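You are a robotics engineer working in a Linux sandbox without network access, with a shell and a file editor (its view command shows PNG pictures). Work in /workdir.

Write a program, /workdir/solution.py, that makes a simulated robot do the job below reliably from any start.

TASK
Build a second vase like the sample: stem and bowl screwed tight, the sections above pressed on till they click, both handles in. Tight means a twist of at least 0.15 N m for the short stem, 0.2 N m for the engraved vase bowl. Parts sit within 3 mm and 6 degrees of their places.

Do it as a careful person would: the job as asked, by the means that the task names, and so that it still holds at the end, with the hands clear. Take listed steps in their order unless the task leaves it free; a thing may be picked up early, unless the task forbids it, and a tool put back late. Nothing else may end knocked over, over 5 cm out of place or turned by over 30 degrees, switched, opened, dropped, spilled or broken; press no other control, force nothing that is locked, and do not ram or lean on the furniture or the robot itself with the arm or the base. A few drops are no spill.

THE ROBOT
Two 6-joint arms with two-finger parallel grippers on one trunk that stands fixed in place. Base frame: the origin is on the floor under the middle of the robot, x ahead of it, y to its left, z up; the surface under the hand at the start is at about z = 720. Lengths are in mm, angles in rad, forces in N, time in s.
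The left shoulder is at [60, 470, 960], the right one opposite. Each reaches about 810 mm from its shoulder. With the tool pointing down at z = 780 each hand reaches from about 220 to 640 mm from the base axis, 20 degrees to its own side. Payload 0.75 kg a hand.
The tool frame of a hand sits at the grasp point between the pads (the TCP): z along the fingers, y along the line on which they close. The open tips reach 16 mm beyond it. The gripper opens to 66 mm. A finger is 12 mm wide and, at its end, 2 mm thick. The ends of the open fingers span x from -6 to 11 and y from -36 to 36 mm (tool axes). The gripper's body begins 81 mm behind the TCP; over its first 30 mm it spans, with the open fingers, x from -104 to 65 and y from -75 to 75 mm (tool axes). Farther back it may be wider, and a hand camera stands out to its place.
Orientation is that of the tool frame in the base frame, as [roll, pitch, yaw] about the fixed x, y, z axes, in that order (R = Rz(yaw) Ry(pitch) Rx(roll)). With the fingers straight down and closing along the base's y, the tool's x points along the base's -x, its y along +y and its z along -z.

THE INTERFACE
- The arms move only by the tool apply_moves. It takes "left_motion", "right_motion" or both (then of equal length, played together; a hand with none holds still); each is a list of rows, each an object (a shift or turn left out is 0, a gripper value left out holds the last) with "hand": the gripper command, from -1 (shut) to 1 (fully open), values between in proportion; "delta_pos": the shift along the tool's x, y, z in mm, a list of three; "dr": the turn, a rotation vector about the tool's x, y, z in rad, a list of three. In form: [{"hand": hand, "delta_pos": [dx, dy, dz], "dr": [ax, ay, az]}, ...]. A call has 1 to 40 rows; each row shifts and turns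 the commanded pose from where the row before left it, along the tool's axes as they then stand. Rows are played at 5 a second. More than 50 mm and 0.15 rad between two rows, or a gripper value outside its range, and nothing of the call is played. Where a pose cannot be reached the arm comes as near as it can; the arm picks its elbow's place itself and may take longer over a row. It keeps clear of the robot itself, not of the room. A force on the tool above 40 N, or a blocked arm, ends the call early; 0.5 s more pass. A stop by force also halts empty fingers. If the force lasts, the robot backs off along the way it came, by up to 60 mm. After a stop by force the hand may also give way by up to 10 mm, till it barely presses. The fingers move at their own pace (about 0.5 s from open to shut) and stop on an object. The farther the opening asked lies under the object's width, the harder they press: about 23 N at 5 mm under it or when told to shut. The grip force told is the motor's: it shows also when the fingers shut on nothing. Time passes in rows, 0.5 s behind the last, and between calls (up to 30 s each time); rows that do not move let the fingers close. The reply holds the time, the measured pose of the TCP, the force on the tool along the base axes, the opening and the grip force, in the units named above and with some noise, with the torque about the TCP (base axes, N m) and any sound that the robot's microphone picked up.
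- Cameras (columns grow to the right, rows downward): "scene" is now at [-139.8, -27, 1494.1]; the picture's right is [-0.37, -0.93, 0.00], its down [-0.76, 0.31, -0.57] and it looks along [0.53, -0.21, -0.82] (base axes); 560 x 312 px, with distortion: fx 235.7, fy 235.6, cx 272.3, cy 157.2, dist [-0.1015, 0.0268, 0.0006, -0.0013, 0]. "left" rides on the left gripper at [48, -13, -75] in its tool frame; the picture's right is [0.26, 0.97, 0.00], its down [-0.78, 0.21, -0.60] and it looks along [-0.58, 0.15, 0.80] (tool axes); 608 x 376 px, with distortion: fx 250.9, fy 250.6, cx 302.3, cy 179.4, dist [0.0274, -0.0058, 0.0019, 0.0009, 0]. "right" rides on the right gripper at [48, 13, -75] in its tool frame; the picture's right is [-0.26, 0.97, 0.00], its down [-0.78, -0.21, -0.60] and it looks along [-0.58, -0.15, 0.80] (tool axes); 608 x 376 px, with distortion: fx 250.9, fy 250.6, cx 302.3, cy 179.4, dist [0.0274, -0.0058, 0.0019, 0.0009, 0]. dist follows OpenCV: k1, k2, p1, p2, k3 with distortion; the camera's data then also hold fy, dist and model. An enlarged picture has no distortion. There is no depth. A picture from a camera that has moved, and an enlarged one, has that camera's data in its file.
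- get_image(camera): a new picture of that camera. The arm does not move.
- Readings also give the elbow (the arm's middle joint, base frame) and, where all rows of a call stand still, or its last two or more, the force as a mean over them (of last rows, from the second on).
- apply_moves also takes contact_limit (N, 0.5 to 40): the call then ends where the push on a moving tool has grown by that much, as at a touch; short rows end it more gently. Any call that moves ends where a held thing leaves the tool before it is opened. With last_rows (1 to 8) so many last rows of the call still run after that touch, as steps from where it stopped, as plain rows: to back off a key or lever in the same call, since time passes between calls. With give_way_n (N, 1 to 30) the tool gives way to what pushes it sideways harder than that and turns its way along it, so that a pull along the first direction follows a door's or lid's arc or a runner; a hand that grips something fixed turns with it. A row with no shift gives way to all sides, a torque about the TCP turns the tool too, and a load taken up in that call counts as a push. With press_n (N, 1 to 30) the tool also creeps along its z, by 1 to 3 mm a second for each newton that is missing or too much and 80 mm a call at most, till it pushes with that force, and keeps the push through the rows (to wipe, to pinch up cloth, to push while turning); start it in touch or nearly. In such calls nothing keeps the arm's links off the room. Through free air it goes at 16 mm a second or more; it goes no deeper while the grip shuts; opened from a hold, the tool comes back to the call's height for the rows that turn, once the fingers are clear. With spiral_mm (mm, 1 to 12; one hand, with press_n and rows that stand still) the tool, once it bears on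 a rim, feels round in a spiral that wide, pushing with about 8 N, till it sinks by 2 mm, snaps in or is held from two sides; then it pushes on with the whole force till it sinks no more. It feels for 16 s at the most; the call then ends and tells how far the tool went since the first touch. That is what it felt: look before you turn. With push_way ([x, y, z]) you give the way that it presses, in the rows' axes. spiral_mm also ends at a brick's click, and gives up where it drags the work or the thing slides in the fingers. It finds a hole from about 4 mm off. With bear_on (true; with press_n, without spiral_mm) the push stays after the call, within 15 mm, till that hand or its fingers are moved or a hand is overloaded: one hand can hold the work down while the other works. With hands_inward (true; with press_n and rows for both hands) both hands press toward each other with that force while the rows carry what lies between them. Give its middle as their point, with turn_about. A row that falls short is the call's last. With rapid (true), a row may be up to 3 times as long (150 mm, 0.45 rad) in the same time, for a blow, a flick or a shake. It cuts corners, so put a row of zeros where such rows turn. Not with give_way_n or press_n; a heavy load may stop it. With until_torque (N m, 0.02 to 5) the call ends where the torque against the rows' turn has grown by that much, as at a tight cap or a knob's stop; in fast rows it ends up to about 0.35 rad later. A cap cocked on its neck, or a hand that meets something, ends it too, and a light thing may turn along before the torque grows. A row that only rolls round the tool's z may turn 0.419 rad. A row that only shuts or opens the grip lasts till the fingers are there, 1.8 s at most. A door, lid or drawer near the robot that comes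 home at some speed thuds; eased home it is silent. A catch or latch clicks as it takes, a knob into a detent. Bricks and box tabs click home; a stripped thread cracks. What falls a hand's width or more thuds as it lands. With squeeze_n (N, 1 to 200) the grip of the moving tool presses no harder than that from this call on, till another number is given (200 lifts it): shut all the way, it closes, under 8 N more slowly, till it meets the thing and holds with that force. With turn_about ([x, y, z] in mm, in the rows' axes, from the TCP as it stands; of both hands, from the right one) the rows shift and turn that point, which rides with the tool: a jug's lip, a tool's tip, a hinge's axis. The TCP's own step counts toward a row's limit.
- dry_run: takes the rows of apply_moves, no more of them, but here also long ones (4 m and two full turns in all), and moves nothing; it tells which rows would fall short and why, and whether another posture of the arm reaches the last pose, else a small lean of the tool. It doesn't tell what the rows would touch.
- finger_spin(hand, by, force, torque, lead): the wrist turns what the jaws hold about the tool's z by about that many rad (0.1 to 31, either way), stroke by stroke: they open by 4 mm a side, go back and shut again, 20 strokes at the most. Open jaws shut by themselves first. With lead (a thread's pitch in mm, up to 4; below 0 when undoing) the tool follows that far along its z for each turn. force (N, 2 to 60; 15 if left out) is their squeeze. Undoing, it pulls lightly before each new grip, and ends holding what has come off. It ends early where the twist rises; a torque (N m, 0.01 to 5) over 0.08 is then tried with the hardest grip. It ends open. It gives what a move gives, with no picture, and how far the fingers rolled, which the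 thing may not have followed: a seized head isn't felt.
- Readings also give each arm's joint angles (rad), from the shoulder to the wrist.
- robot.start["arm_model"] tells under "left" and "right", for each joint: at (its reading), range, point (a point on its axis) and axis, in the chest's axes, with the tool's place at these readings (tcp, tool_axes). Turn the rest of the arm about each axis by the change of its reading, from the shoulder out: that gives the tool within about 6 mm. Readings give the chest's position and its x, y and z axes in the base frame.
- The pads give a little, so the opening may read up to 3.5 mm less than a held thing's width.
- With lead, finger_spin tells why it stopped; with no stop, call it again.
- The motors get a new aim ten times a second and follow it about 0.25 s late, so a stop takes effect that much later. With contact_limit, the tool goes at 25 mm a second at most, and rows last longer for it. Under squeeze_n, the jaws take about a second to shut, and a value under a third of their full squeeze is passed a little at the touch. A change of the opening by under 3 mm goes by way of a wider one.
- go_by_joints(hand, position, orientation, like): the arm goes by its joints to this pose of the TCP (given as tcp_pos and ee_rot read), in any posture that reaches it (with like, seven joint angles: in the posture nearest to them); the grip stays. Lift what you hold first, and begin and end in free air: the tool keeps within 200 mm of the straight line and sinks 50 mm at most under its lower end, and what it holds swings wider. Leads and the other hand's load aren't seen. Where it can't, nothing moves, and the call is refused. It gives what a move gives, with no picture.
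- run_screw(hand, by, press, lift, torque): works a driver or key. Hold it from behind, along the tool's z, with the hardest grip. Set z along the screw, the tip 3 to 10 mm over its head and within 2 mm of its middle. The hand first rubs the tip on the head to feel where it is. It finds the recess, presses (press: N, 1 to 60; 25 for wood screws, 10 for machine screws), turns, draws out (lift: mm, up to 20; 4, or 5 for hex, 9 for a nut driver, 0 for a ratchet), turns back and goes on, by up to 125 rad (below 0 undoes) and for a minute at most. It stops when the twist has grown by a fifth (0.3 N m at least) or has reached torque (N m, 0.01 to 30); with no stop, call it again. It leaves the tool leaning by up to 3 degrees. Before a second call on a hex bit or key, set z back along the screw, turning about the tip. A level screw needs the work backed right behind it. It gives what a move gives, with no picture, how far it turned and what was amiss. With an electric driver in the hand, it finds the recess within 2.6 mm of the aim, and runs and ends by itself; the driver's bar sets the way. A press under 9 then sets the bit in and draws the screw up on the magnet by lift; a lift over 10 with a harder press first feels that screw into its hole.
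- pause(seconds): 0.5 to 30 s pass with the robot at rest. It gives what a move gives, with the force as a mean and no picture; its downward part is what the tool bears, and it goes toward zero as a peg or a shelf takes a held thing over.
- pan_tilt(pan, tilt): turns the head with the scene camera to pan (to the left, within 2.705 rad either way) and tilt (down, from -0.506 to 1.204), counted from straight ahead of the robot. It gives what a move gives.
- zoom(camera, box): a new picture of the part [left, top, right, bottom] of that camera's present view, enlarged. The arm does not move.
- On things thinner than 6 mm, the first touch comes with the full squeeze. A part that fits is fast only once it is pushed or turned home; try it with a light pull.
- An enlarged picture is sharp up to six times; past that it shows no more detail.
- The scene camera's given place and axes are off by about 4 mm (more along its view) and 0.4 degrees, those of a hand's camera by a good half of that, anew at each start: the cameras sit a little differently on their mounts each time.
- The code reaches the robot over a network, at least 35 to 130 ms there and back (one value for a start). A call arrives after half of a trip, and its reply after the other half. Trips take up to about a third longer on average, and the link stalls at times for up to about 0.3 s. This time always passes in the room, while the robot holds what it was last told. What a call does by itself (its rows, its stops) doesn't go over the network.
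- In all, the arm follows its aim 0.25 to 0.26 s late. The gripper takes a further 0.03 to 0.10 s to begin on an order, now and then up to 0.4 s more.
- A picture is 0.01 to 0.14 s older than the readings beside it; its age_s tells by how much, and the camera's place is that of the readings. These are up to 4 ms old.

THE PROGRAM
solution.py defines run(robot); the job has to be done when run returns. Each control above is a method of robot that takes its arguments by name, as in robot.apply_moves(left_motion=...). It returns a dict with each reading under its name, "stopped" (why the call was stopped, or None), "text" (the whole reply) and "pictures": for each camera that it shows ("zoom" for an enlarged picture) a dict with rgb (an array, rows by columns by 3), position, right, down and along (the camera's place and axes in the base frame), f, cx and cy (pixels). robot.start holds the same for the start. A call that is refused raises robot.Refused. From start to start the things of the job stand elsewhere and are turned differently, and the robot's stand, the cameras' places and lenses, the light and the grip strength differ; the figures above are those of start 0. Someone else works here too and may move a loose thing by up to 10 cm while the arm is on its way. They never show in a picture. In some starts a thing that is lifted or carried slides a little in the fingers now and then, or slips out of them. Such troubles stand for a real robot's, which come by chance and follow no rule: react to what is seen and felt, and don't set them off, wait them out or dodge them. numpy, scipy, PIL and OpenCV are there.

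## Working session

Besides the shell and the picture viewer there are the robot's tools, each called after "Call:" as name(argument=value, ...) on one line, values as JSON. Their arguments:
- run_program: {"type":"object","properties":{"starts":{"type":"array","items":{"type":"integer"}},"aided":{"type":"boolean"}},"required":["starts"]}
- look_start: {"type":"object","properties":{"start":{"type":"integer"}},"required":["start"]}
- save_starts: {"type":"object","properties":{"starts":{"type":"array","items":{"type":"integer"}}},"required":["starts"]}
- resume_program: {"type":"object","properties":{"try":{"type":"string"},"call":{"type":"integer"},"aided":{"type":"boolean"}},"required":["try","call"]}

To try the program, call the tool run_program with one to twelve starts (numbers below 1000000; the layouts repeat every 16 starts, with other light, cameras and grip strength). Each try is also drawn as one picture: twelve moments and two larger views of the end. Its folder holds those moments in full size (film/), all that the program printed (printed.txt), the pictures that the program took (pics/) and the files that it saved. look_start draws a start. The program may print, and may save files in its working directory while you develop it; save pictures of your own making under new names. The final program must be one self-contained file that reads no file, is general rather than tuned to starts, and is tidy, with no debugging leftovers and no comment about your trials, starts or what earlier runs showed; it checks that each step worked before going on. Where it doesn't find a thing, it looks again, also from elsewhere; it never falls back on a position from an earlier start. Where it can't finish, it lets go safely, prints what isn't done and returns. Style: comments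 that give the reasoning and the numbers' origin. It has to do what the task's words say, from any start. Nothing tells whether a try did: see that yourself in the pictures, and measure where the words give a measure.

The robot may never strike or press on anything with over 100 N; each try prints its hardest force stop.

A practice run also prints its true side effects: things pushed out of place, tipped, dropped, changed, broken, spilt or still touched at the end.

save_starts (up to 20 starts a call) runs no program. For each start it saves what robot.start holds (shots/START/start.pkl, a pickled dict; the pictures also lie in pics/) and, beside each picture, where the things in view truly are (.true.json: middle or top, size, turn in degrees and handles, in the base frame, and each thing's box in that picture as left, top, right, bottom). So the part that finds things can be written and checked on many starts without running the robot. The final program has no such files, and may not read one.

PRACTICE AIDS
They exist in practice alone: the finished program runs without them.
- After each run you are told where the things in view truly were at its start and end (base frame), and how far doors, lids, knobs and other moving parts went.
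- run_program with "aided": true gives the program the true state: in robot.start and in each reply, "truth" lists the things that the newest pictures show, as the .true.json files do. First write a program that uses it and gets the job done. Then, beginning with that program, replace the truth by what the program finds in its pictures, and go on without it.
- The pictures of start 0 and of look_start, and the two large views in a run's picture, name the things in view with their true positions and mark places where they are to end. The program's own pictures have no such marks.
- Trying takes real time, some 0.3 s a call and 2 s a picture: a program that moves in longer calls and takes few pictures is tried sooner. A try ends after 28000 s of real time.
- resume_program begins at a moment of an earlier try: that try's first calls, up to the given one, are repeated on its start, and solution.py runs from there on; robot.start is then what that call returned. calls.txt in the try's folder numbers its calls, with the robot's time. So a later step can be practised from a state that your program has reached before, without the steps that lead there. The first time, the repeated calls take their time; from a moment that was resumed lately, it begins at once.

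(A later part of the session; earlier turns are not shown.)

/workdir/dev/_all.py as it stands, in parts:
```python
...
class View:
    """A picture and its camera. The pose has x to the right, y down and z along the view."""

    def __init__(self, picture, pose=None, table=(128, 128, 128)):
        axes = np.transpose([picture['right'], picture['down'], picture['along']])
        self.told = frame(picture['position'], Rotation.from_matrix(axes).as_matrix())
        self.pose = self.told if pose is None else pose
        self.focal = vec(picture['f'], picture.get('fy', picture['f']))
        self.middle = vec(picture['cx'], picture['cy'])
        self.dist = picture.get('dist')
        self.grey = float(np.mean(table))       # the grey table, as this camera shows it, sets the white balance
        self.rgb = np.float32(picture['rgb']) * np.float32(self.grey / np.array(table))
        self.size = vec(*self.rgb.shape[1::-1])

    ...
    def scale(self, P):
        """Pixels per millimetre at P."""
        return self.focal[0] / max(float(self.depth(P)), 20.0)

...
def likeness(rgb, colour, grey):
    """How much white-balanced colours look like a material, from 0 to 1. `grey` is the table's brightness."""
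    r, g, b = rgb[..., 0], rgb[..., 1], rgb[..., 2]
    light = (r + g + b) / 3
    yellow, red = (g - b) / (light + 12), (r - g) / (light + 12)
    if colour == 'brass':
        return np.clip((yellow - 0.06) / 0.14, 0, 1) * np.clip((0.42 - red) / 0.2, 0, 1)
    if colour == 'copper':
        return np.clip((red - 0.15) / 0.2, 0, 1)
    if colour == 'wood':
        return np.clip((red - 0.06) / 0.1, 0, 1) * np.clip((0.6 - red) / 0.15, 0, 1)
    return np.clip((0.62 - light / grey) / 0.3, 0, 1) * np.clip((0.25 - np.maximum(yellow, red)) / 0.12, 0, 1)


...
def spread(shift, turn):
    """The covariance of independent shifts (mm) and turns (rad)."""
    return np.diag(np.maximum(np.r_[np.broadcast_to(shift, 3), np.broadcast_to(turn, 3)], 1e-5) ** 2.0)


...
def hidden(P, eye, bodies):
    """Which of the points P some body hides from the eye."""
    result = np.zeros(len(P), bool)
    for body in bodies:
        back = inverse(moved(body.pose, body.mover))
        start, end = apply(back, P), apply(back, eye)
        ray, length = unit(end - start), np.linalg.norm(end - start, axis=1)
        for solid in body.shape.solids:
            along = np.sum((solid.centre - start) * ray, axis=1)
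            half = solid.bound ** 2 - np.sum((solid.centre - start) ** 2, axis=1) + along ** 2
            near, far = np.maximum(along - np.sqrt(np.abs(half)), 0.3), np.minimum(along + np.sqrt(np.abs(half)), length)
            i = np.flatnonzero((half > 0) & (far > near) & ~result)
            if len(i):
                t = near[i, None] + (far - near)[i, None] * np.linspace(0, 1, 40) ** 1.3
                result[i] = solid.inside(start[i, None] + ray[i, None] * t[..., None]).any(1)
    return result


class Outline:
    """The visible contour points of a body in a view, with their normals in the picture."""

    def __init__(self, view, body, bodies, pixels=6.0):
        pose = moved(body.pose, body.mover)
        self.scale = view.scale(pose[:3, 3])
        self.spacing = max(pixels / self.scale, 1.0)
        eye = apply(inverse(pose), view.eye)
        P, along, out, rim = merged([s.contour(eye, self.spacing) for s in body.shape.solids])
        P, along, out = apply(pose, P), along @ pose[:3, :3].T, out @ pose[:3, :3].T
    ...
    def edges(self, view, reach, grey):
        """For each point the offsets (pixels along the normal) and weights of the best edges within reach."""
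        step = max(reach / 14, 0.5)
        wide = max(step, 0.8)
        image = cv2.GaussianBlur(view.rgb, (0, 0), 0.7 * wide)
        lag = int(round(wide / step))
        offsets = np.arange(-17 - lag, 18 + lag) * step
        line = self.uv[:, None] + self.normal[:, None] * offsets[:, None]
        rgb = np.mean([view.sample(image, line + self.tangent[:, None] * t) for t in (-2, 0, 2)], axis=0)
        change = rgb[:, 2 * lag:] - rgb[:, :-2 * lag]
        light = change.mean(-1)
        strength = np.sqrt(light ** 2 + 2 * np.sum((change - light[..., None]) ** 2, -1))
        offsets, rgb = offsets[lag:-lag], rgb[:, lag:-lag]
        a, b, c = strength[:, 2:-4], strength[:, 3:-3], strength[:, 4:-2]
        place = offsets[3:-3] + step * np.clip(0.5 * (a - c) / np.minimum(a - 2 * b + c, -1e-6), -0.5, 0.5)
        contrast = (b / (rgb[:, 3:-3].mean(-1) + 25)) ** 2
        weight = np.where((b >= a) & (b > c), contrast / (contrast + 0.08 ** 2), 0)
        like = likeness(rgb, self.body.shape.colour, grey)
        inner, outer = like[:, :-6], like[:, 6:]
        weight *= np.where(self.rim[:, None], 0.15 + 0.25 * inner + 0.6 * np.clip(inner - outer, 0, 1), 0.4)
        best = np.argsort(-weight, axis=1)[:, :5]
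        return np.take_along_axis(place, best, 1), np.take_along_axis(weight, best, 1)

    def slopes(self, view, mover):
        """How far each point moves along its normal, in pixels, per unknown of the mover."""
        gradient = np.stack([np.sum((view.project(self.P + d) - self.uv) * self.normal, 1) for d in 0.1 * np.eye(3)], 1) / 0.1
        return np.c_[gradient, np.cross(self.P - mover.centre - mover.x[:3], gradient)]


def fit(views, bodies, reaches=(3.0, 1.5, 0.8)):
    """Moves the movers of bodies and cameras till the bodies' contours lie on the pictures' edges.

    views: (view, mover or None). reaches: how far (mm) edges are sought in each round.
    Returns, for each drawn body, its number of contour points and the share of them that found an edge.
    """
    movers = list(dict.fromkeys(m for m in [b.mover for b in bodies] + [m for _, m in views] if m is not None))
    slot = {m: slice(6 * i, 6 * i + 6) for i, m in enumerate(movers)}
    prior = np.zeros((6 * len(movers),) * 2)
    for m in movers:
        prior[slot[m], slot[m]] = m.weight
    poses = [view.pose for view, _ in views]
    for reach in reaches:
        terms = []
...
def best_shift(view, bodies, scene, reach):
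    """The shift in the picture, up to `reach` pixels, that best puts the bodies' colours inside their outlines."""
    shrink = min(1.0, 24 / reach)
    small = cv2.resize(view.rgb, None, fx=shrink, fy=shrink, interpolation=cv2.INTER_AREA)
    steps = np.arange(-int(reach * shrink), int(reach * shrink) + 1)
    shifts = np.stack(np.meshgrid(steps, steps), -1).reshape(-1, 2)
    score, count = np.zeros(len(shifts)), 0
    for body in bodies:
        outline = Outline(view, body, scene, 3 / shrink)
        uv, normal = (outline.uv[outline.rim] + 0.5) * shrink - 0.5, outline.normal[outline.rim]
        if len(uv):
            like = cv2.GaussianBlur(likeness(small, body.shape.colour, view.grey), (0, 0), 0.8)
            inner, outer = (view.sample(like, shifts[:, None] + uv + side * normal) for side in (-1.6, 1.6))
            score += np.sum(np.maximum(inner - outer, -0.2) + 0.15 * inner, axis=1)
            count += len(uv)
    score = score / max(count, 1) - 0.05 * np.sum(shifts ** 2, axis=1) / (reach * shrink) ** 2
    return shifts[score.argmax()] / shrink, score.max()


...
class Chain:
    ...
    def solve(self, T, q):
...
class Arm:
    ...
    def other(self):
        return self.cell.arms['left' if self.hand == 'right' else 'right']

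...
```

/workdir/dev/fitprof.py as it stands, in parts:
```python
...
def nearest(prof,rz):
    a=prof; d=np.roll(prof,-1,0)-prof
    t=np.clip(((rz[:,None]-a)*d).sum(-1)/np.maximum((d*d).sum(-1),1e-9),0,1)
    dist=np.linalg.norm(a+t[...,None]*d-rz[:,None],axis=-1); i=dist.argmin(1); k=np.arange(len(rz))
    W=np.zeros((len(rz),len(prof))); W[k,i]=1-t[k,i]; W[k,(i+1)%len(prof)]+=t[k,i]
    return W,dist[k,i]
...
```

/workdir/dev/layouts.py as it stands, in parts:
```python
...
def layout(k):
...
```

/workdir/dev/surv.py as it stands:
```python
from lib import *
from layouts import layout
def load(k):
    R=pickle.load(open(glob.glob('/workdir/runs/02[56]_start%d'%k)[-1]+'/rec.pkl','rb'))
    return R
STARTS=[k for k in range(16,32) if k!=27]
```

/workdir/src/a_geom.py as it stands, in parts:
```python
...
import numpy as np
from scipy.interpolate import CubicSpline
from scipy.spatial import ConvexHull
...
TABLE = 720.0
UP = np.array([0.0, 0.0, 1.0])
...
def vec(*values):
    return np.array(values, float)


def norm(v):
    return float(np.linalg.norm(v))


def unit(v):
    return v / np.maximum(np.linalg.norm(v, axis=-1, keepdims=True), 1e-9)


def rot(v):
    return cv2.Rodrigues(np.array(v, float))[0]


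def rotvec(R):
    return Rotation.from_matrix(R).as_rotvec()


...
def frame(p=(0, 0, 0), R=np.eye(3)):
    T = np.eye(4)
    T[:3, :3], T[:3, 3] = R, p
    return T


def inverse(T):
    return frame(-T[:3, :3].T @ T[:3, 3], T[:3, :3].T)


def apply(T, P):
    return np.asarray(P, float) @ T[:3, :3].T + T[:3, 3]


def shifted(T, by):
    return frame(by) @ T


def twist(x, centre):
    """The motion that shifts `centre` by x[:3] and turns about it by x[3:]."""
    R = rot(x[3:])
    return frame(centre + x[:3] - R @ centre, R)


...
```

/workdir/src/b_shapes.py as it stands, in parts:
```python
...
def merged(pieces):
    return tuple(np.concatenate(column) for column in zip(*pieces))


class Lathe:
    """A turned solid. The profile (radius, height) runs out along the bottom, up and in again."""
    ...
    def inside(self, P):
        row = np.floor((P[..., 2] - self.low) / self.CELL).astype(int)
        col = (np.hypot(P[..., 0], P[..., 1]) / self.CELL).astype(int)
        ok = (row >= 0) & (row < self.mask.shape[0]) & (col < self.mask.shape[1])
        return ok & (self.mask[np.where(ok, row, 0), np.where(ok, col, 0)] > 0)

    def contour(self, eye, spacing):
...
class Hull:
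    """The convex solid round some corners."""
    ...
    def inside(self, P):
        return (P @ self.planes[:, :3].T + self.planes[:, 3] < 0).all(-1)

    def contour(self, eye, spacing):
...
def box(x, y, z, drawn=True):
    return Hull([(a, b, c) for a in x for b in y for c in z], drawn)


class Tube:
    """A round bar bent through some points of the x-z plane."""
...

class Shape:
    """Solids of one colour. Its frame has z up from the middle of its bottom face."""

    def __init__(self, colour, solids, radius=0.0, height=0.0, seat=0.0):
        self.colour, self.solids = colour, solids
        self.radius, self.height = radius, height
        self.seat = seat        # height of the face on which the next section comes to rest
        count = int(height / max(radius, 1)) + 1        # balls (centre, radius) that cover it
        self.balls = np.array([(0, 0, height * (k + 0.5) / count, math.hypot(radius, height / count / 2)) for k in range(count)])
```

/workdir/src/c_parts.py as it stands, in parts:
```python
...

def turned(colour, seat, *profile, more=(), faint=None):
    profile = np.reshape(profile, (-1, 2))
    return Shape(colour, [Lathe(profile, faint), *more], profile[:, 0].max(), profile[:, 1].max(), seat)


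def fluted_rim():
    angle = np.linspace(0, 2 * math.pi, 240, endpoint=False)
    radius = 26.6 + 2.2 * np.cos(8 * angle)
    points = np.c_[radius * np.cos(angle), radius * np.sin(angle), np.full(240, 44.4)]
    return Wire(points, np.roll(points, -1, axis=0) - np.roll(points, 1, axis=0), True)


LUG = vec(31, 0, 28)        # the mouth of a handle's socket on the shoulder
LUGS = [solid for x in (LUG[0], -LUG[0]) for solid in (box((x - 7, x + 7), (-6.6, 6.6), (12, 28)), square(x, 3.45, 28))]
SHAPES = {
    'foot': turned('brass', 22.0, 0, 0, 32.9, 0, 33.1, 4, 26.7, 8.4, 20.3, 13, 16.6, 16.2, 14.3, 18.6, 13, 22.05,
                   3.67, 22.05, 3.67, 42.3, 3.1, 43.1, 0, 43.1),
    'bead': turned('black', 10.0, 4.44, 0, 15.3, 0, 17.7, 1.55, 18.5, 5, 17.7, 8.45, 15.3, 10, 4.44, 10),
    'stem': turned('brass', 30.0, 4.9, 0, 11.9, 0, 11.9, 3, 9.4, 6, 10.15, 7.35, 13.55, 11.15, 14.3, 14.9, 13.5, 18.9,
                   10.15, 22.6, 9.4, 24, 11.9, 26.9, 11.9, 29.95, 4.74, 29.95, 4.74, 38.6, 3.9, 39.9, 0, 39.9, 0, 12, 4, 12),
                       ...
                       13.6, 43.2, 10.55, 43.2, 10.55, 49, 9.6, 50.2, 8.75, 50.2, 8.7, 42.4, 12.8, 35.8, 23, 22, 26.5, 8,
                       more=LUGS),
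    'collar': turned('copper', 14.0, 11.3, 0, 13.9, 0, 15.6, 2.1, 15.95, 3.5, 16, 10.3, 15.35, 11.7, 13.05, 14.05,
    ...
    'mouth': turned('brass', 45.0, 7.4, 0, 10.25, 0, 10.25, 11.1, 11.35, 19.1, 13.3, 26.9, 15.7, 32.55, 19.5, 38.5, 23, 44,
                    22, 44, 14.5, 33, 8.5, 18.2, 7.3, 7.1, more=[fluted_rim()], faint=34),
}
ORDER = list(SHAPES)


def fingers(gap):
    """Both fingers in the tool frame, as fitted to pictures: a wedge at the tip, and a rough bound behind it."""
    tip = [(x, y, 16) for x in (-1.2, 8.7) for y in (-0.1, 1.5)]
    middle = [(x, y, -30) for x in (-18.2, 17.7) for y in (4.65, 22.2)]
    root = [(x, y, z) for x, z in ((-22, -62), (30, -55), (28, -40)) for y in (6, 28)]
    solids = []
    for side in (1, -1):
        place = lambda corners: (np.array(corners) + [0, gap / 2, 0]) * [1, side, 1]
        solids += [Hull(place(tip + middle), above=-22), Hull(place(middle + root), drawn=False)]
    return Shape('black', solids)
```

View /workdir/pics/m.png

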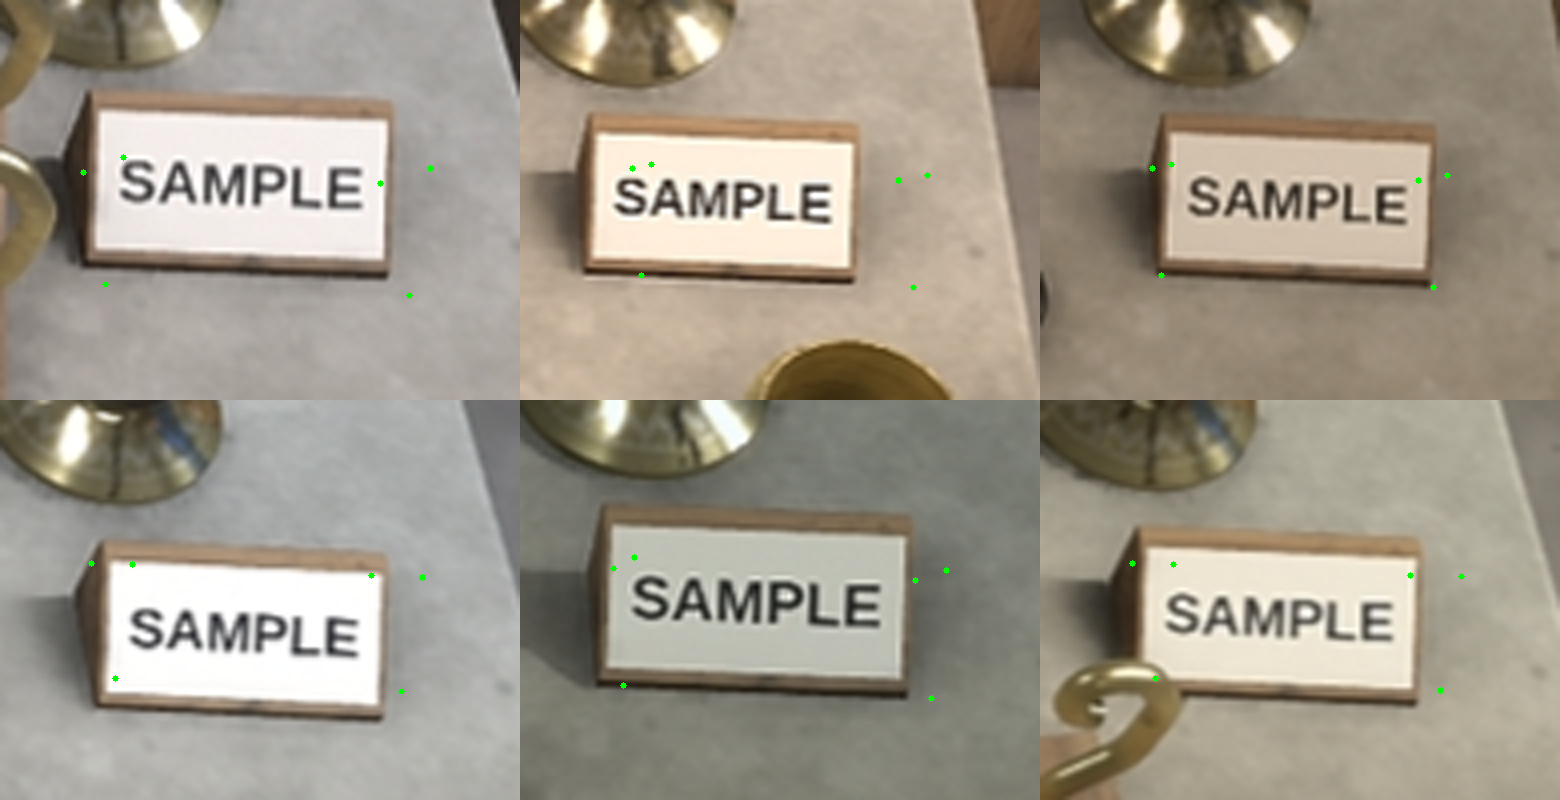

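```bash
cd /workdir; python3 - <<'EOF'
import re
p='src/b_shapes.py'; s=open(p).read()
i=s.index('class Shape:')
s=s[:i]+'''class Shape:
    """Solids of one colour. Its frame has z up from the middle of its bottom face.

    pillars: upright cylinders (x, y, radius, top) that cover it, for keeping clear.
    seat: the height of the face on which the next section comes to rest.
    """

    def __init__(self, colour, solids, pillars=(), seat=0.0):
        self.colour, self.solids, self.seat = colour, solids, seat
        self.pillars = np.reshape(np.array(pillars, float), (-1, 4))
        self.radius = (np.hypot(*self.pillars[:, :2].T) + self.pillars[:, 2]).max(initial=0)
        self.height = self.pillars[:, 3].max(initial=0)
        self.middle = np.mean([solid.centre for solid in solids], axis=0)
        self.bound = max(norm(solid.centre - self.middle) + solid.bound for solid in solids)

    @property
    def balls(self):
        """Balls (centre, radius) that cover the pillars."""
        counts = (self.pillars[:, 3] / self.pillars[:, 2]).astype(int) + 1
        return np.array([(x, y, top * (k + 0.5) / count, math.hypot(radius, top / count / 2))
                         for (x, y, radius, top), count in zip(self.pillars, counts) for k in range(count)])


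class Body:
    """A shape at a pose. Bodies with the same mover are fitted as one rigid piece; undrawn ones only hide others."""

    def __init__(self, shape, pose, mover=None, drawn=True):
        self.shape, self.pose, self.mover, self.drawn = shape, pose, mover, drawn


class Thing:
    """Shapes that move as one: a list of (shape, its pose in the thing's frame), and the thing's pose."""

    def __init__(self, pieces, pose):
        self.pieces, self.pose = list(pieces), pose

    @property
    def shape(self):
        return self.pieces[0][0]

    @property
    def place(self):
        return self.pose[:3, 3]

    @property
    def middle(self):
        return apply(self.pose, [0, 0, self.shape.height / 2])

    def bodies(self, mover=None, drawn=True):
        return [Body(shape, self.pose @ place, mover, drawn) for shape, place in self.pieces]

    def posts(self):
        """Upright cylinders (x, y, radius, z of the top) that cover it."""
        return [(*apply(body.pose, [x, y, 0])[:2], radius, body.pose[2, 3] + top)
                for body in self.bodies() for x, y, radius, top in body.shape.pillars]
'''
open(p,'w').write(s)

p='src/c_parts.py'; s=open(p).read()
s=s.replace('''def turned(colour, seat, *profile, more=(), faint=None):
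    profile = np.reshape(profile, (-1, 2))
    return Shape(colour, [Lathe(profile, faint), *more], profile[:, 0].max(), profile[:, 1].max(), seat)
''','''def turned(colour, seat, *profile, more=(), pillars=(), faint=None):
    profile = np.reshape(profile, (-1, 2))
    return Shape(colour, [Lathe(profile, faint), *more], [(0, 0, *profile.max(0)), *pillars], seat)
''')
s=s.replace("more=LUGS),","more=LUGS, pillars=[(x, 0, 9.6, 28) for x in (LUG[0], -LUG[0])]),")
s=s.replace("more=[fluted_rim()], faint=34),","more=[fluted_rim()], pillars=[(0, 0, 28.8, 45)], faint=34),")
s=s.replace('''ORDER = list(SHAPES)
''','''ORDER = list(SHAPES)
SEATS = dict(zip(ORDER, np.cumsum([0] + [shape.seat for shape in SHAPES.values()])))    # each section's bottom on the vase

# A handle's frame is at the bottom of its square peg, with x toward its bow.
PEG = 12.0
HANDLE = Shape('brass', [Tube([0, 18.8, 2, 26, 9.1, 33.5, 16.5, 41.3, 18.4, 50.9, 18.8, 63.1, 12.5, 72.9, 5.2, 77.8, -3.4, 75.9,
                               -6.1, 69.2, -3.7, 63.9, 1.4, 62.1], 3.95),
                         box((-5.05, 5.05), (-5.05, 5.05), (PEG, 18.7)), box((-3, 3), (-3, 3), (0, PEG))],
               [(-2, 0, 9, 82), (7, 0, 9, 82), (15, 0, 9, 78)])
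SOCKETS = [frame(R=rot(UP * turn)) @ frame(LUG - UP * PEG) for turn in (0, math.pi)]     # in the shoulder's frame
BLOCK = Shape('wood', [box((-50, 50), (-25, 25), (0, 24))], [(x, y, 18, 24) for x in (-37, -12, 12, 37) for y in (-12, 12)])
# Of the sample's sign only the sloping label is modelled.
SIGN = Shape('white', [Hull([(x, y, z + dz) for x, z in ((-15, 4), (12, 24)) for y in (-35, 35) for dz in (0, 0.3)])],
             [(0, y, 23, 27) for y in (-24, 0, 24)])
# The robot's own base plate, as far as it hides and overhangs the table (from dry runs and pictures).
PLATE_EDGE, PLATE_TOP = 186.0, 835.0
PLATE = Shape('black', [box((-200, PLATE_EDGE), (-600, 600), (600, PLATE_TOP), drawn=False)])

# What is to be found on the table: its pieces, and how many turns about its axis look alike (0: all).
KIT = {name: ([(shape, np.eye(4))], {'shoulder': 2, 'mouth': 8}.get(name, 0)) for name, shape in SHAPES.items()}
KIT['block'] = [(BLOCK, np.eye(4))] + [(HANDLE, frame([x, 0, 24 - PEG], rot(-UP * math.pi / 2))) for x in (-28, 28)], 1
KIT['sample'] = [(SHAPES[name], frame(UP * SEATS[name])) for name in ORDER] + [
    (HANDLE, frame(UP * SEATS['shoulder']) @ socket) for socket in SOCKETS], 2
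KIT['sign'] = [(SIGN, np.eye(4))], 1
''')
open(p,'w').write(s)
EOF
cat > src/d_vision.py <<'EOF'


# ---------------------------------------------------------------- pictures

def likeness(rgb, colour, grey):
    """How much white-balanced colours look like a material, from 0 to 1. `grey` is the table's brightness."""
    r, g, b = rgb[..., 0], rgb[..., 1], rgb[..., 2]
    light = (r + g + b) / 3
    yellow, red = (g - b) / (light + 12), (r - g) / (light + 12)
    if colour == 'brass':
        return np.clip((yellow - 0.06) / 0.14, 0, 1) * np.clip((0.42 - red) / 0.2, 0, 1)
    if colour == 'copper':
        return np.clip((red - 0.15) / 0.2, 0, 1)
    if colour == 'wood':
        return np.clip((red - 0.06) / 0.1, 0, 1) * np.clip((0.6 - red) / 0.15, 0, 1)
    level = (light / grey - 1.05) / 0.2 if colour == 'white' else (0.62 - light / grey) / 0.3
    return np.clip(level, 0, 1) * np.clip((0.25 - np.maximum(yellow, red)) / 0.12, 0, 1)


class View:
    """A picture and its camera. The pose has x to the right, y down and z along the view."""

    def __init__(self, picture, pose=None, table=(128, 128, 128)):
        axes = np.transpose([picture['right'], picture['down'], picture['along']])
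        self.pose = frame(picture['position'], Rotation.from_matrix(axes).as_matrix()) if pose is None else pose
        self.focal = vec(picture['f'], picture.get('fy', picture['f']))
        self.middle = vec(picture['cx'], picture['cy'])
        self.dist = picture.get('dist')
        self.grey = float(np.mean(table))       # the grey table, as this camera shows it, sets the white balance
        self.rgb = np.float32(picture['rgb']) * np.float32(self.grey / np.array(table))
        self.size = vec(*self.rgb.shape[1::-1])
        self.screens = []                       # bodies that hide things in this picture alone
        self.cache = {}

    @property
    def eye(self):
        return self.pose[:3, 3]

    def depth(self, P):
        return (np.asarray(P) - self.eye) @ self.pose[:3, 2]

    def project(self, P):
        local = (np.asarray(P) - self.eye) @ self.pose[:3, :3]
        xy = local[..., :2] / np.maximum(local[..., 2:], 1.0)
        if self.dist is not None:
            k1, k2, p1, p2, k3 = self.dist
            x, y = xy[..., 0], xy[..., 1]
            r2 = np.minimum(x * x + y * y, 2.5)
            gain = 1 + r2 * (k1 + r2 * (k2 + r2 * k3))
            xy = np.stack([x * gain + 2 * p1 * x * y + p2 * (r2 + 2 * x * x),
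                           y * gain + p1 * (r2 + 2 * y * y) + 2 * p2 * x * y], -1)
        return xy * self.focal + self.middle

    def ground(self, uv, z):
        """The point at height z that a pixel shows."""
        xy = (uv - self.middle) / self.focal
        if self.dist is not None:
            xy = cv2.undistortPoints(xy.reshape(1, 1, 2), np.eye(3), np.array(self.dist, float)).ravel()
        ray = self.pose[:3, :3] @ vec(*xy, 1)
        return self.eye + ray * (z - self.eye[2]) / min(ray[2], -0.05)

    def shows(self, P, border=0.0):
        uv = self.project(P)
        return (self.depth(P) > 15) & (uv > border).all(-1) & (uv < self.size - 1 - border).all(-1)

    def scale(self, P):
        """Pixels per millimetre at P."""
        return self.focal[0] / max(float(self.depth(P)), 20.0)

    def blurred(self, sigma):
        sigma = round(1.25 ** round(math.log(sigma, 1.25)), 2)
        if sigma not in self.cache:
            self.cache[sigma] = cv2.GaussianBlur(self.rgb, (0, 0), sigma)
        return self.cache[sigma]

    def like(self, colour, shrink=1):
        if (colour, shrink) not in self.cache:
            small = cv2.resize(self.rgb, None, fx=1 / shrink, fy=1 / shrink, interpolation=cv2.INTER_AREA)
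            self.cache[colour, shrink] = cv2.GaussianBlur(likeness(small, colour, self.grey), (0, 0), 0.8)
        return self.cache[colour, shrink]


def sample(image, uv):
    uv = np.float32(uv)
    return cv2.remap(image, uv[..., 0], uv[..., 1], cv2.INTER_LINEAR, borderMode=cv2.BORDER_REPLICATE)


def spread(shift, turn):
    """The covariance of independent shifts (mm) and turns (rad)."""
    return np.diag(np.maximum(np.r_[np.broadcast_to(shift, 3), np.broadcast_to(turn, 3)], 1e-5) ** 2.0)


class Mover:
    """Six unknowns of a fit: a shift of `centre` and a turn about it, with their spreads beforehand."""

    def __init__(self, centre, shift, turn):
        self.centre, self.cov = np.array(centre, float), spread(shift, turn)
        self.weight, self.x, self.motion = np.linalg.inv(self.cov), np.zeros(6), np.eye(4)

    def advance(self, step):
        self.x = np.r_[self.x[:3] + step[:3], rotvec(rot(step[3:]) @ rot(self.x[3:]))]
        self.motion = twist(self.x, self.centre)


def moved(pose, mover):
    return pose if mover is None else mover.motion @ pose


def hidden(P, eye, bodies):
    """Which of the points P some body hides from the eye."""
    result = np.zeros(len(P), bool)
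    if len(P) == 0 or len(bodies) == 0:
        return result
    poses = np.array([moved(body.pose, body.mover) for body in bodies])
    centres = np.einsum('nij,nj->ni', poses[:, :3, :3], [body.shape.middle for body in bodies]) + poses[:, :3, 3] - eye
    rays = unit(P - eye)
    reach = np.array([body.shape.bound for body in bodies])
    crossed = (np.sum(centres ** 2, axis=1) - (rays @ centres.T) ** 2 < reach ** 2).any(0)
    for k in np.flatnonzero(crossed):
        back = inverse(poses[k])
        start, end = apply(back, P), apply(back, eye)
        ray, length = unit(end - start), np.linalg.norm(end - start, axis=1)
        for solid in bodies[k].shape.solids:
            along = np.sum((solid.centre - start) * ray, axis=1)
            half = solid.bound ** 2 - np.sum((solid.centre - start) ** 2, axis=1) + along ** 2
            near, far = np.maximum(along - np.sqrt(np.abs(half)), 0.3), np.minimum(along + np.sqrt(np.abs(half)), length)
            i = np.flatnonzero((half > 0) & (far > near) & ~result)
            if len(i):
                t = near[i, None] + (far - near)[i, None] * np.linspace(0, 1, 40) ** 1.3
                result[i] = solid.inside(start[i, None] + ray[i, None] * t[..., None]).any(1)
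    return result


class Outline:
    """The visible contour points of a body in a view, with their normals in the picture."""

    def __init__(self, view, body, scene, pixels=6.0):
        pose, scene = moved(body.pose, body.mover), scene + view.screens
        self.scale = view.scale(pose[:3, 3])
        self.spacing = max(pixels / self.scale, 1.0)
        eye = apply(inverse(pose), view.eye)
        P, along, out, rim = merged([s.contour(eye, self.spacing) for s in body.shape.solids])
        P, along, out = apply(pose, P), along @ pose[:3, :3].T, out @ pose[:3, :3].T
        keep = view.shows(P, 3) & (np.linalg.norm(np.cross(along, unit(view.eye - P)), axis=1) > 0.2)
        keep[keep] = ~hidden(P[keep] + 0.45 * out[keep], view.eye, scene)
        self.P, along, out, self.rim = P[keep], along[keep], out[keep], rim[keep]
        self.uv = view.project(self.P)
        self.tangent = unit(view.project(self.P + 0.1 * along) - self.uv)
        normal = self.tangent[:, ::-1] * [1, -1]
        flip = np.sum(normal * (view.project(self.P + 0.1 * out) - self.uv), axis=1) < 0
        self.normal = np.where(flip[:, None], -normal, normal)
        # Where the outline runs across something of the same colour, the colour tells nothing.
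        free = np.flatnonzero(self.rim)
        beyond = self.P[free] + out[free] + 150 * unit(self.P[free] + out[free] - view.eye)
        self.rim[free] = ~hidden(beyond, view.eye, [b for b in scene if b.shape.colour == body.shape.colour])
        self.colour = body.shape.colour

    def edges(self, view, reach):
        """For each point the offsets (pixels along the normal) and weights of the best edges within reach."""
        step = max(reach / 14, 0.5)
        wide = max(step, 0.8)
        lag = int(round(wide / step))
        offsets = np.arange(-17 - lag, 18 + lag) * step
        line = self.uv[:, None] + self.normal[:, None] * offsets[:, None]
        rgb = np.mean([sample(view.blurred(0.7 * wide), line + self.tangent[:, None] * t) for t in (-2, 0, 2)], axis=0)
        change = rgb[:, 2 * lag:] - rgb[:, :-2 * lag]
        light = change.mean(-1)
        strength = np.sqrt(light ** 2 + 2 * np.sum((change - light[..., None]) ** 2, -1))
        offsets, rgb = offsets[lag:-lag], rgb[:, lag:-lag]
        a, b, c = strength[:, 2:-4], strength[:, 3:-3], strength[:, 4:-2]
        place = offsets[3:-3] + step * np.clip(0.5 * (a - c) / np.minimum(a - 2 * b + c, -1e-6), -0.5, 0.5)
        contrast = (b / (rgb[:, 3:-3].mean(-1) + 25)) ** 2
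        weight = np.where((b >= a) & (b > c), contrast / (contrast + 0.08 ** 2), 0)
        like = likeness(rgb, self.colour, view.grey)
        inner, outer = like[:, :-6], like[:, 6:]
        weight *= np.where(self.rim[:, None], 0.15 + 0.25 * inner + 0.6 * np.clip(inner - outer, 0, 1), 0.4)
        best = np.argsort(-weight, axis=1)[:, :5]
        return np.take_along_axis(place, best, 1), np.take_along_axis(weight, best, 1)

    def slopes(self, view, mover):
        """How far each point moves along its normal, in pixels, per unknown of the mover."""
        gradient = np.stack([np.sum((view.project(self.P + d) - self.uv) * self.normal, 1) for d in 0.1 * np.eye(3)], 1) / 0.1
        return np.c_[gradient, np.cross(self.P - mover.centre - mover.x[:3], gradient)]


def fit(views, bodies, reaches):
    """Moves the movers of bodies and cameras till the bodies' contours lie on the pictures' edges.

    views: (view, mover or None). reaches: how far (mm) edges are sought in each round.
    Returns for each body its number of contour points, and how many of them found an edge.
    """
    movers = list(dict.fromkeys(m for m in [b.mover for b in bodies] + [m for _, m in views] if m is not None))
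    slot = {m: slice(6 * i, 6 * i + 6) for i, m in enumerate(movers)}
    prior = block_diag(*[m.weight for m in movers])
    poses, counts = [view.pose for view, _ in views], np.zeros((len(bodies), 2))
    for reach in reaches:
        terms = []
        for view, camera in views:
            for k, body in enumerate(bodies):
                outline = Outline(view, body, bodies) if body.drawn else None
                if outline is None or len(outline.P) == 0:
                    continue
                pixels = max(reach * outline.scale, 2.5)
                J = np.zeros((len(outline.P), len(prior)))
                for mover, sign in ((body.mover, 1), (camera, -1)):
                    if mover is not None:
                        J[:, slot[mover]] += sign * outline.slopes(view, mover)
                ones = np.ones(len(J))
                # The shapes are good to about 0.12 mm; points closer than 3 mm err together.
                terms.append((J, *outline.edges(view, pixels), ones * pixels,
                              ones * math.hypot(0.35, 0.12 * outline.scale), ones * min(outline.spacing / 3, 1), ones * k))
        if not terms:
            return 0 * counts
        J, place, weight, pixels, noise, share, owner = merged(terms)
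        before, step = np.concatenate([m.x for m in movers]), np.zeros(len(prior))
        for narrowing in (0.6, 0.45, 0.35, 0.25, 0.2, 0.15, 0.15):
            sigma = np.maximum(pixels * narrowing, 1.3 * noise)
            pull = weight * np.exp(-0.5 * ((place - (J @ step)[:, None]) / sigma[:, None]) ** 2)
            total = pull.sum(1)
            trust = share * total / (total + 0.1) / np.maximum(0.5 * sigma, noise) ** 2
            aim = (pull * place).sum(1) / np.maximum(total, 1e-9)
            normal = J.T @ (J * trust[:, None]) + prior
            step = np.linalg.solve(normal, J.T @ (trust * aim) - prior @ before)
        cov = np.linalg.inv(normal)
        for m in movers:
            m.advance(step[slot[m]])
            m.cov = cov[slot[m], slot[m]]
        for (view, camera), pose in zip(views, poses):
            view.pose = moved(pose, camera)
        found = (weight * (np.abs(place - (J @ step)[:, None]) < 2 * noise[:, None] + 0.3)).max(1) > 0.12
        counts = np.c_[np.bincount(owner.astype(int), minlength=len(bodies)), np.bincount(owner.astype(int), found, len(bodies))]
    return counts


def share(counts):
    """The part of some bodies' contour points that found an edge; 0 if hardly any are in view."""
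    points, found = np.reshape(counts, (-1, 2)).sum(0)
    return found / max(points, 25)


def best_shift(view, bodies, scene, reach):
    """The shift in the picture, up to `reach` pixels, that best puts the bodies' colours inside their outlines.

    Returns the shift and a score, which is near 1 where the colour ends all along the outline.
    """
    shrink = int(reach / 20) + 1
    steps = np.arange(-int(reach / shrink), int(reach / shrink) + 1)
    shifts = np.stack(np.meshgrid(steps, steps), -1).reshape(-1, 2)
    score, count = np.zeros(len(shifts)), 0
    for body in bodies:
        outline = Outline(view, body, scene, 3 * shrink)
        uv, normal = (outline.uv[outline.rim] + 0.5) / shrink - 0.5, outline.normal[outline.rim]
        if len(uv):
            inner, outer = (sample(view.like(outline.colour, shrink), shifts[:, None] + uv + side * normal) for side in (-1.6, 1.6))
            score += np.sum(np.maximum(inner - outer, -0.2) + 0.15 * inner, axis=1)
            count += len(uv)
    score = score / max(count, 12) - 0.05 * np.sum(shifts ** 2, axis=1) * (shrink / max(reach, 1)) ** 2
    return shifts[score.argmax()] * shrink, score.max()


# ---------------------------------------------------------------- finding things on the table

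def slide_onto(view, thing, others, reach):
    """Slides a thing over the table, by up to `reach` mm, to where the view shows its colours. Returns the score."""
    bodies, P = thing.bodies(), thing.middle
    shift, score = best_shift(view, bodies, bodies + others, reach * view.scale(P))
    thing.pose = shifted(thing.pose, view.ground(view.project(P) + shift, P[2]) - P)
    return score


def pin_down(view, thing, others):
    """Fits a thing that stands on the table to a view. Returns how well it matches there, from 0 to about 1."""
    mover = Mover(thing.middle, (4, 4, 0.7), (0.004, 0.004, 0.15))
    bodies = thing.bodies(mover)
    counts = fit([(view, None)], bodies + others, (4, 2.5, 1.5, 1))
    thing.pose = mover.motion @ thing.pose
    bodies = thing.bodies()
    return share(counts) * best_shift(view, bodies, bodies + others, 0)[1]


def spots(view, colour):
    """The pixels round which a view shows most of a colour."""
    mass = cv2.GaussianBlur(view.like(colour, 2), (0, 0), 3)
    peaks = (mass == cv2.dilate(mass, np.ones((13, 13)))) & (mass > 0.25)
    return cv2.connectedComponentsWithStats(np.uint8(peaks))[3][1:] * 2 + 0.5


def candidates(views, pieces, fold, others, allowed):
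    """Places where the views may show a thing, as (match, thing), each fitted in the view that shows it best."""
    shape, place = next((piece for piece in pieces if piece[0].colour == 'copper'), pieces[0])      # copper is rare
    radius = max(s.radius + norm(T[:2, 3]) for s, T in pieces)
    count = int(2 * math.pi / fold * radius / 16) + 1 if fold else 1
    rough = []
    for view in views:
        for uv in spots(view, shape.colour):
            P = view.ground(uv, TABLE + place[2, 3] + shape.height / 2)
            if allowed(P) and not hidden(P[None] + UP * shape.height / 2, view.eye, others + view.screens)[0]:
                for turn in 2 * math.pi / max(fold, 1) * np.arange(count) / count:
                    thing = Thing(pieces, frame([*P[:2], TABLE], rot(UP * turn)))
                    rough.append((slide_onto(view, thing, others, shape.radius + 8), thing))
    chosen = []
    for score, thing in sorted(rough, key=lambda pair: -pair[0]):
        if score > 0.3 and len(chosen) < 4 and all(norm(thing.place - other.place) > 8 for other in chosen):
            chosen.append(thing)
    for thing in chosen:
        view = max(views, key=lambda v: v.scale(thing.middle) * sum(
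            len(Outline(v, body, others, 4 * v.scale(thing.middle)).P) for body in thing.bodies()) ** 3)
        yield pin_down(view, thing, others), thing
EOF
sed -i 's/^from scipy.interpolate import CubicSpline/from scipy.interpolate import CubicSpline\nfrom scipy.linalg import block_diag/' src/a_geom.py
mv src/f_cell.py dev/f_cell_old.py
cat > dev/t19.py <<'EOF'
from surv import *
import time
def views_of(k):
    R=load(k); table=np.median(np.float32(R[3]['pic']['rgb'])[:120].reshape(-1,3),axis=0)
    V=[View(r['pic'],None,table) for r in R[1:]]
    for v in V: v.screens=[Body(PLATE,np.eye(4),drawn=False)]
    return V
TN={'block':'handle block','sample':'sample vase','sign':'sample sign'}
def allowed(P): return P[0]>PLATE_EDGE and min(math.hypot(P[0]-60,P[1]-y) for y in (470,-470))<760
if __name__=='__main__':
  for k in [int(a) for a in sys.argv[1:]] or STARTS:
    V=views_of(k); L=layout(k%16); others=[]; line=[]
    for name in ['sample','block','sign']+ORDER:
        t=time.time(); C=sorted(candidates(V,*KIT[name],others,allowed),key=lambda c:-c[0])
        tr=L.get(TN.get(name,name)); 
        if name=='sign' and tr is None: tr=dict(centre=np.array(L['sample vase']['centre'])+[-80,-20,0])
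        good=[c for c in C if norm(c[1].place[:2]-tr['centre'][:2])<22]; bad=[c for c in C if c not in good]
        def who(c): 
            n=min(L,key=lambda n:norm(c[1].place[:2]-L[n]['centre'][:2])); return n[:5] if norm(c[1].place[:2]-L[n]['centre'][:2])<40 else str(c[1].place[:2].round())
        line.append('%s %.2f/%.2f%s'%(name,good[0][0] if good else 0,bad[0][0] if bad else 0,(':'+who(bad[0])) if bad and bad[0][0]>0.35 else '')+(' %.0fs'%(time.time()-t) if time.time()-t>2 else ''))
        if name in TN and C: others+=C[0][1].bodies(drawn=False)
    print(k,' | '.join(line),flush=True)
EOF
cd dev; time python3 t19.py 16 22
```

```text
16 sample 0.56/0.02 13s | block 0.71/0.08 20s | sign 1.02/0.13 4s | foot 0.77/0.27 | bead 0.92/0.13 | stem 0.88/0.40:knop | bowl 0.80/0.25 | band 0.76/0.16 | shoulder 0.71/0.15 3s | collar 0.78/0.18 | neck 0.87/0.10 | knop 0.74/0.31 | mouth 0.64/0.20
22 sample 0.52/0.00 10s | block 0.72/0.05 26s | sign 1.05/0.39:sampl 3s | foot 0.75/0.64:sampl | bead 0.83/0.12 | stem 0.88/0.41:sampl | bowl 0.72/0.29 | band 0.74/0.05 | shoulder 0.61/0.42:sampl 3s | collar 0.72/0.13 | neck 0.89/0.14 | knop 0.04/0.53:sampl | mouth 0.60/0.20
real	1m30.012s
user	1m29.491s
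sys	0m0.281s
```

```bash
cd /workdir; python3 - <<'EOF'
p='src/d_vision.py'; s=open(p).read()
i=s.index('def pin_down')
s=s[:i]+'''def exposure(view, thing, others):
    """The length of a thing's contour that a view shows, and what part that is of the length with nothing in the way."""
    bodies = thing.bodies()
    P = np.concatenate([Outline(view, body, bodies, max(4 * view.scale(thing.middle), 1), False).P for body in bodies])
    count = np.sum(~hidden(P, view.eye, others + view.screens))
    return 4 * count, count / max(len(P), 1)


def pin_down(view, thing, others):
    """Fits a thing that stands on the table to a view. Returns how well it matches there, from 0 to about 1."""
    mover = Mover(thing.middle, (4, 4, 0.7), (0.004, 0.004, 0.15))
    counts = fit([(view, None)], thing.bodies(mover) + others, (4, 2.5, 1.5, 1))
    thing.pose = mover.motion @ thing.pose
    bodies = thing.bodies()
    return share(counts) * best_shift(view, bodies, bodies + others, 0)[1] * min(exposure(view, thing, others)[1] / 0.7, 1)


def spots(view, colour):
    """The pixels round which a view shows most of a colour."""
    mass = cv2.GaussianBlur(view.like(colour, 2), (0, 0), 3)
    peaks = (mass == cv2.dilate(mass, np.ones((13, 13)))) & (mass > 0.25)
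    return cv2.connectedComponentsWithStats(np.uint8(peaks))[3][1:] * 2 + 0.5


def turns(pieces):
    """Turns about the vertical, close enough together that a fit finds the right one from the nearest."""
    fold = pieces[0][0].fold if len(pieces) == 1 else 1
    count = int(2 * math.pi / fold * max(shape.radius + norm(T[:2, 3]) for shape, T in pieces) / 16) + 1 if fold else 1
    return [rot(UP * 2 * math.pi / max(fold, 1) * k / count) for k in range(count)]


def candidates(views, pieces, others, allowed):
    """Places where the views may show a thing, as (match, thing), each fitted in the view that shows it best."""
    # One piece leads the search: a copper one if there is any, since little else has that colour.
    lead = next((piece for piece in pieces if piece[0].colour == 'copper'), pieces[0])
    shape, height = lead[0], lead[1][2, 3] + lead[0].height / 2
    rough, tried = [], []
    seen = [(view, view.ground(uv, TABLE + height), norm(uv / view.size - 0.5)) for view in views for uv in spots(view, shape.colour)]
    for view, P, _ in sorted(seen, key=lambda spot: spot[2]):
        if allowed(P) and all(norm(P - Q) > 0.6 * shape.radius for Q in tried) \\
                and not hidden(P[None] + UP * shape.height / 2, view.eye, others + view.screens)[0]:
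            tried.append(P)
            for R in turns([lead]):
                thing = Thing([lead], frame([*P[:2], TABLE], R))
                rough.append((slide_onto(view, thing, others, shape.radius + 8), thing))
    chosen = []
    for score, thing in sorted(rough, key=lambda pair: -pair[0]):
        if score > 0.3 and len(chosen) < 4 and all(norm(thing.place - other.place) > 8 for other in chosen):
            chosen.append(thing)
    for thing in chosen:
        thing.pieces = list(pieces)
        view = max(views, key=lambda v: v.scale(thing.middle) * exposure(v, thing, others)[0] ** 3)
        if len(pieces) > 1:
            # The other pieces settle the turn that the lead leaves open.
            outer = [piece for piece in pieces if piece[0] is HANDLE]
            options = [Thing(outer, thing.pose @ frame(R=R)) for R in (
                [rot(UP * math.pi * k) for k in (0, 1)] if shape.fold else turns(outer))]
            thing.pose = max(options, key=lambda o: best_shift(view, o.bodies(), others, 6 * view.scale(o.middle))[1]).pose
        yield pin_down(view, thing, others), thing
'''
s=s.replace('''    def __init__(self, view, body, scene, pixels=6.0):
        pose, scene = moved(body.pose, body.mover), scene + view.screens
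''','''    def __init__(self, view, body, scene, pixels=6.0, screened=True):
        pose, scene = moved(body.pose, body.mover), scene + view.screens * screened
''')
open(p,'w').write(s)
p='src/b_shapes.py'; s=open(p).read()
s=s.replace('''    seat: the height of the face on which the next section comes to rest.
''','''    seat: the height of the face on which the next section comes to rest.
    fold: how many turns about its axis look alike (0: all).
''').replace("pillars=(), seat=0.0):\n        self.colour, self.solids, self.seat = colour, solids, seat","pillars=(), seat=0.0, fold=1):\n        self.colour, self.solids, self.seat, self.fold = colour, solids, seat, fold")
s=s.replace("return apply(self.pose, [0, 0, self.shape.height / 2])","return apply(self.pose @ self.pieces[0][1], [0, 0, self.shape.height / 2])")
open(p,'w').write(s)
p='src/c_parts.py'; s=open(p).read()
s=s.replace("pillars=(), faint=None):","pillars=(), fold=0, faint=None):").replace("*pillars], seat)","*pillars], seat, fold)")
s=s.replace("for x in (LUG[0], -LUG[0])]),\n","for x in (LUG[0], -LUG[0])], fold=2),\n").replace("pillars=[(0, 0, 28.8, 45)], faint=34","pillars=[(0, 0, 28.8, 45)], fold=8, faint=34")
s=s.replace("for y in (-12, 12)])\n","for y in (-12, 12)],\n              fold=2)\n")
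i=s.index("# What is to be found"); j=s.index("def fingers")
s=s[:i]+'''# What is to be found on the table, as lists of pieces.
KIT = {'sample': [(SHAPES[name], frame(UP * SEATS[name])) for name in ORDER]
       + [(HANDLE, frame(UP * SEATS['shoulder']) @ socket) for socket in SOCKETS],
       'block': [(BLOCK, np.eye(4))] + [(HANDLE, frame([x, 0, 24 - PEG], rot(-UP * math.pi / 2))) for x in (-28, 28)],
       'sign': [(SIGN, np.eye(4))],
       **{name: [(shape, np.eye(4))] for name, shape in SHAPES.items()}}


'''+s[j:]
open(p,'w').write(s)
EOF
cd dev; sed -i 's/candidates(V,\*KIT\[name\]/candidates(V,KIT[name]/' t19.py; python3 -m cProfile -s tottime t19.py 22 | head -30
```

```text
22 sample 0.00/0.02 | block 0.72/0.13 2s | sign 1.05/0.39:sampl 2s | foot 0.75/0.24 | bead 0.83/0.12 | stem 0.86/0.44:sampl | bowl 0.00/0.29 | band 0.00/0.00 | shoulder 0.61/0.27 2s | collar 0.72/0.12 | neck 0.89/0.20 | knop 0.00/0.39:sampl | mouth 0.59/0.26
         3848512 function calls (3812876 primitive calls) in 11.078 seconds

   Ordered by: internal time

   ncalls  tottime  percall  cumtime  percall filename:lineno(function)
     5684    1.296    0.000    3.746    0.001 _all.py:468(hidden)
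     5238    1.133    0.000    1.997    0.000 _all.py:613(<genexpr>)
   156229    0.864    0.000    0.864    0.000 {method 'reduce' of 'numpy.ufunc' objects}
     4248    0.730    0.000    0.730    0.000 {remap}
   109901    0.500    0.000    1.035    0.000 _linalg.py:2623(norm)
     2162    0.447    0.000    1.247    0.001 _all.py:158(contour)
     2452    0.278    0.000    6.454    0.003 _all.py:496(__init__)
    63480    0.251    0.000    0.772    0.000 _all.py:25(unit)
     2836    0.244    0.000    0.259    0.000 _all.py:106(inside)
     6462    0.240    0.000    0.410    0.000 _all.py:155(inside)
     1198    0.216    0.000    0.640    0.001 _all.py:112(contour)
     1699    0.186    0.000    7.076    0.004 _all.py:600(best_shift)
    12188    0.174    0.000    0.184    0.000 _all.py:401(project)
     9902    0.154    0.000    0.228    0.000 function_base.py:26(linspace)
    26547    0.143    0.000    0.155    0.000 _all.py:51(apply)
      595    0.140    0.000    0.374    0.001 _all.py:187(inside)
    95/93    0.117    0.001    0.121    0.001 {built-in method _imp.create_dynamic}
     4222    0.105    0.000    0.343    0.000 numeric.py:1556(cross)
     4248    0.092    0.000    0.822    0.000 _all.py:442(sample)
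    44555    0.091    0.000    0.323    0.000 fromnumeric.py:69(_wrapreduction)
    12065    0.086    0.000    0.189    0.000 _all.py:47(inverse)
     3055    0.082    0.000    0.110    0.000 _index_tricks_impl.py:344(__getitem__)
    25392    0.079    0.000    0.122    0.000 numeric.py:1420(normalize_axis_tuple)
    44548    0.078    0.000    0.413    0.000 fromnumeric.py:2338(sum)
```

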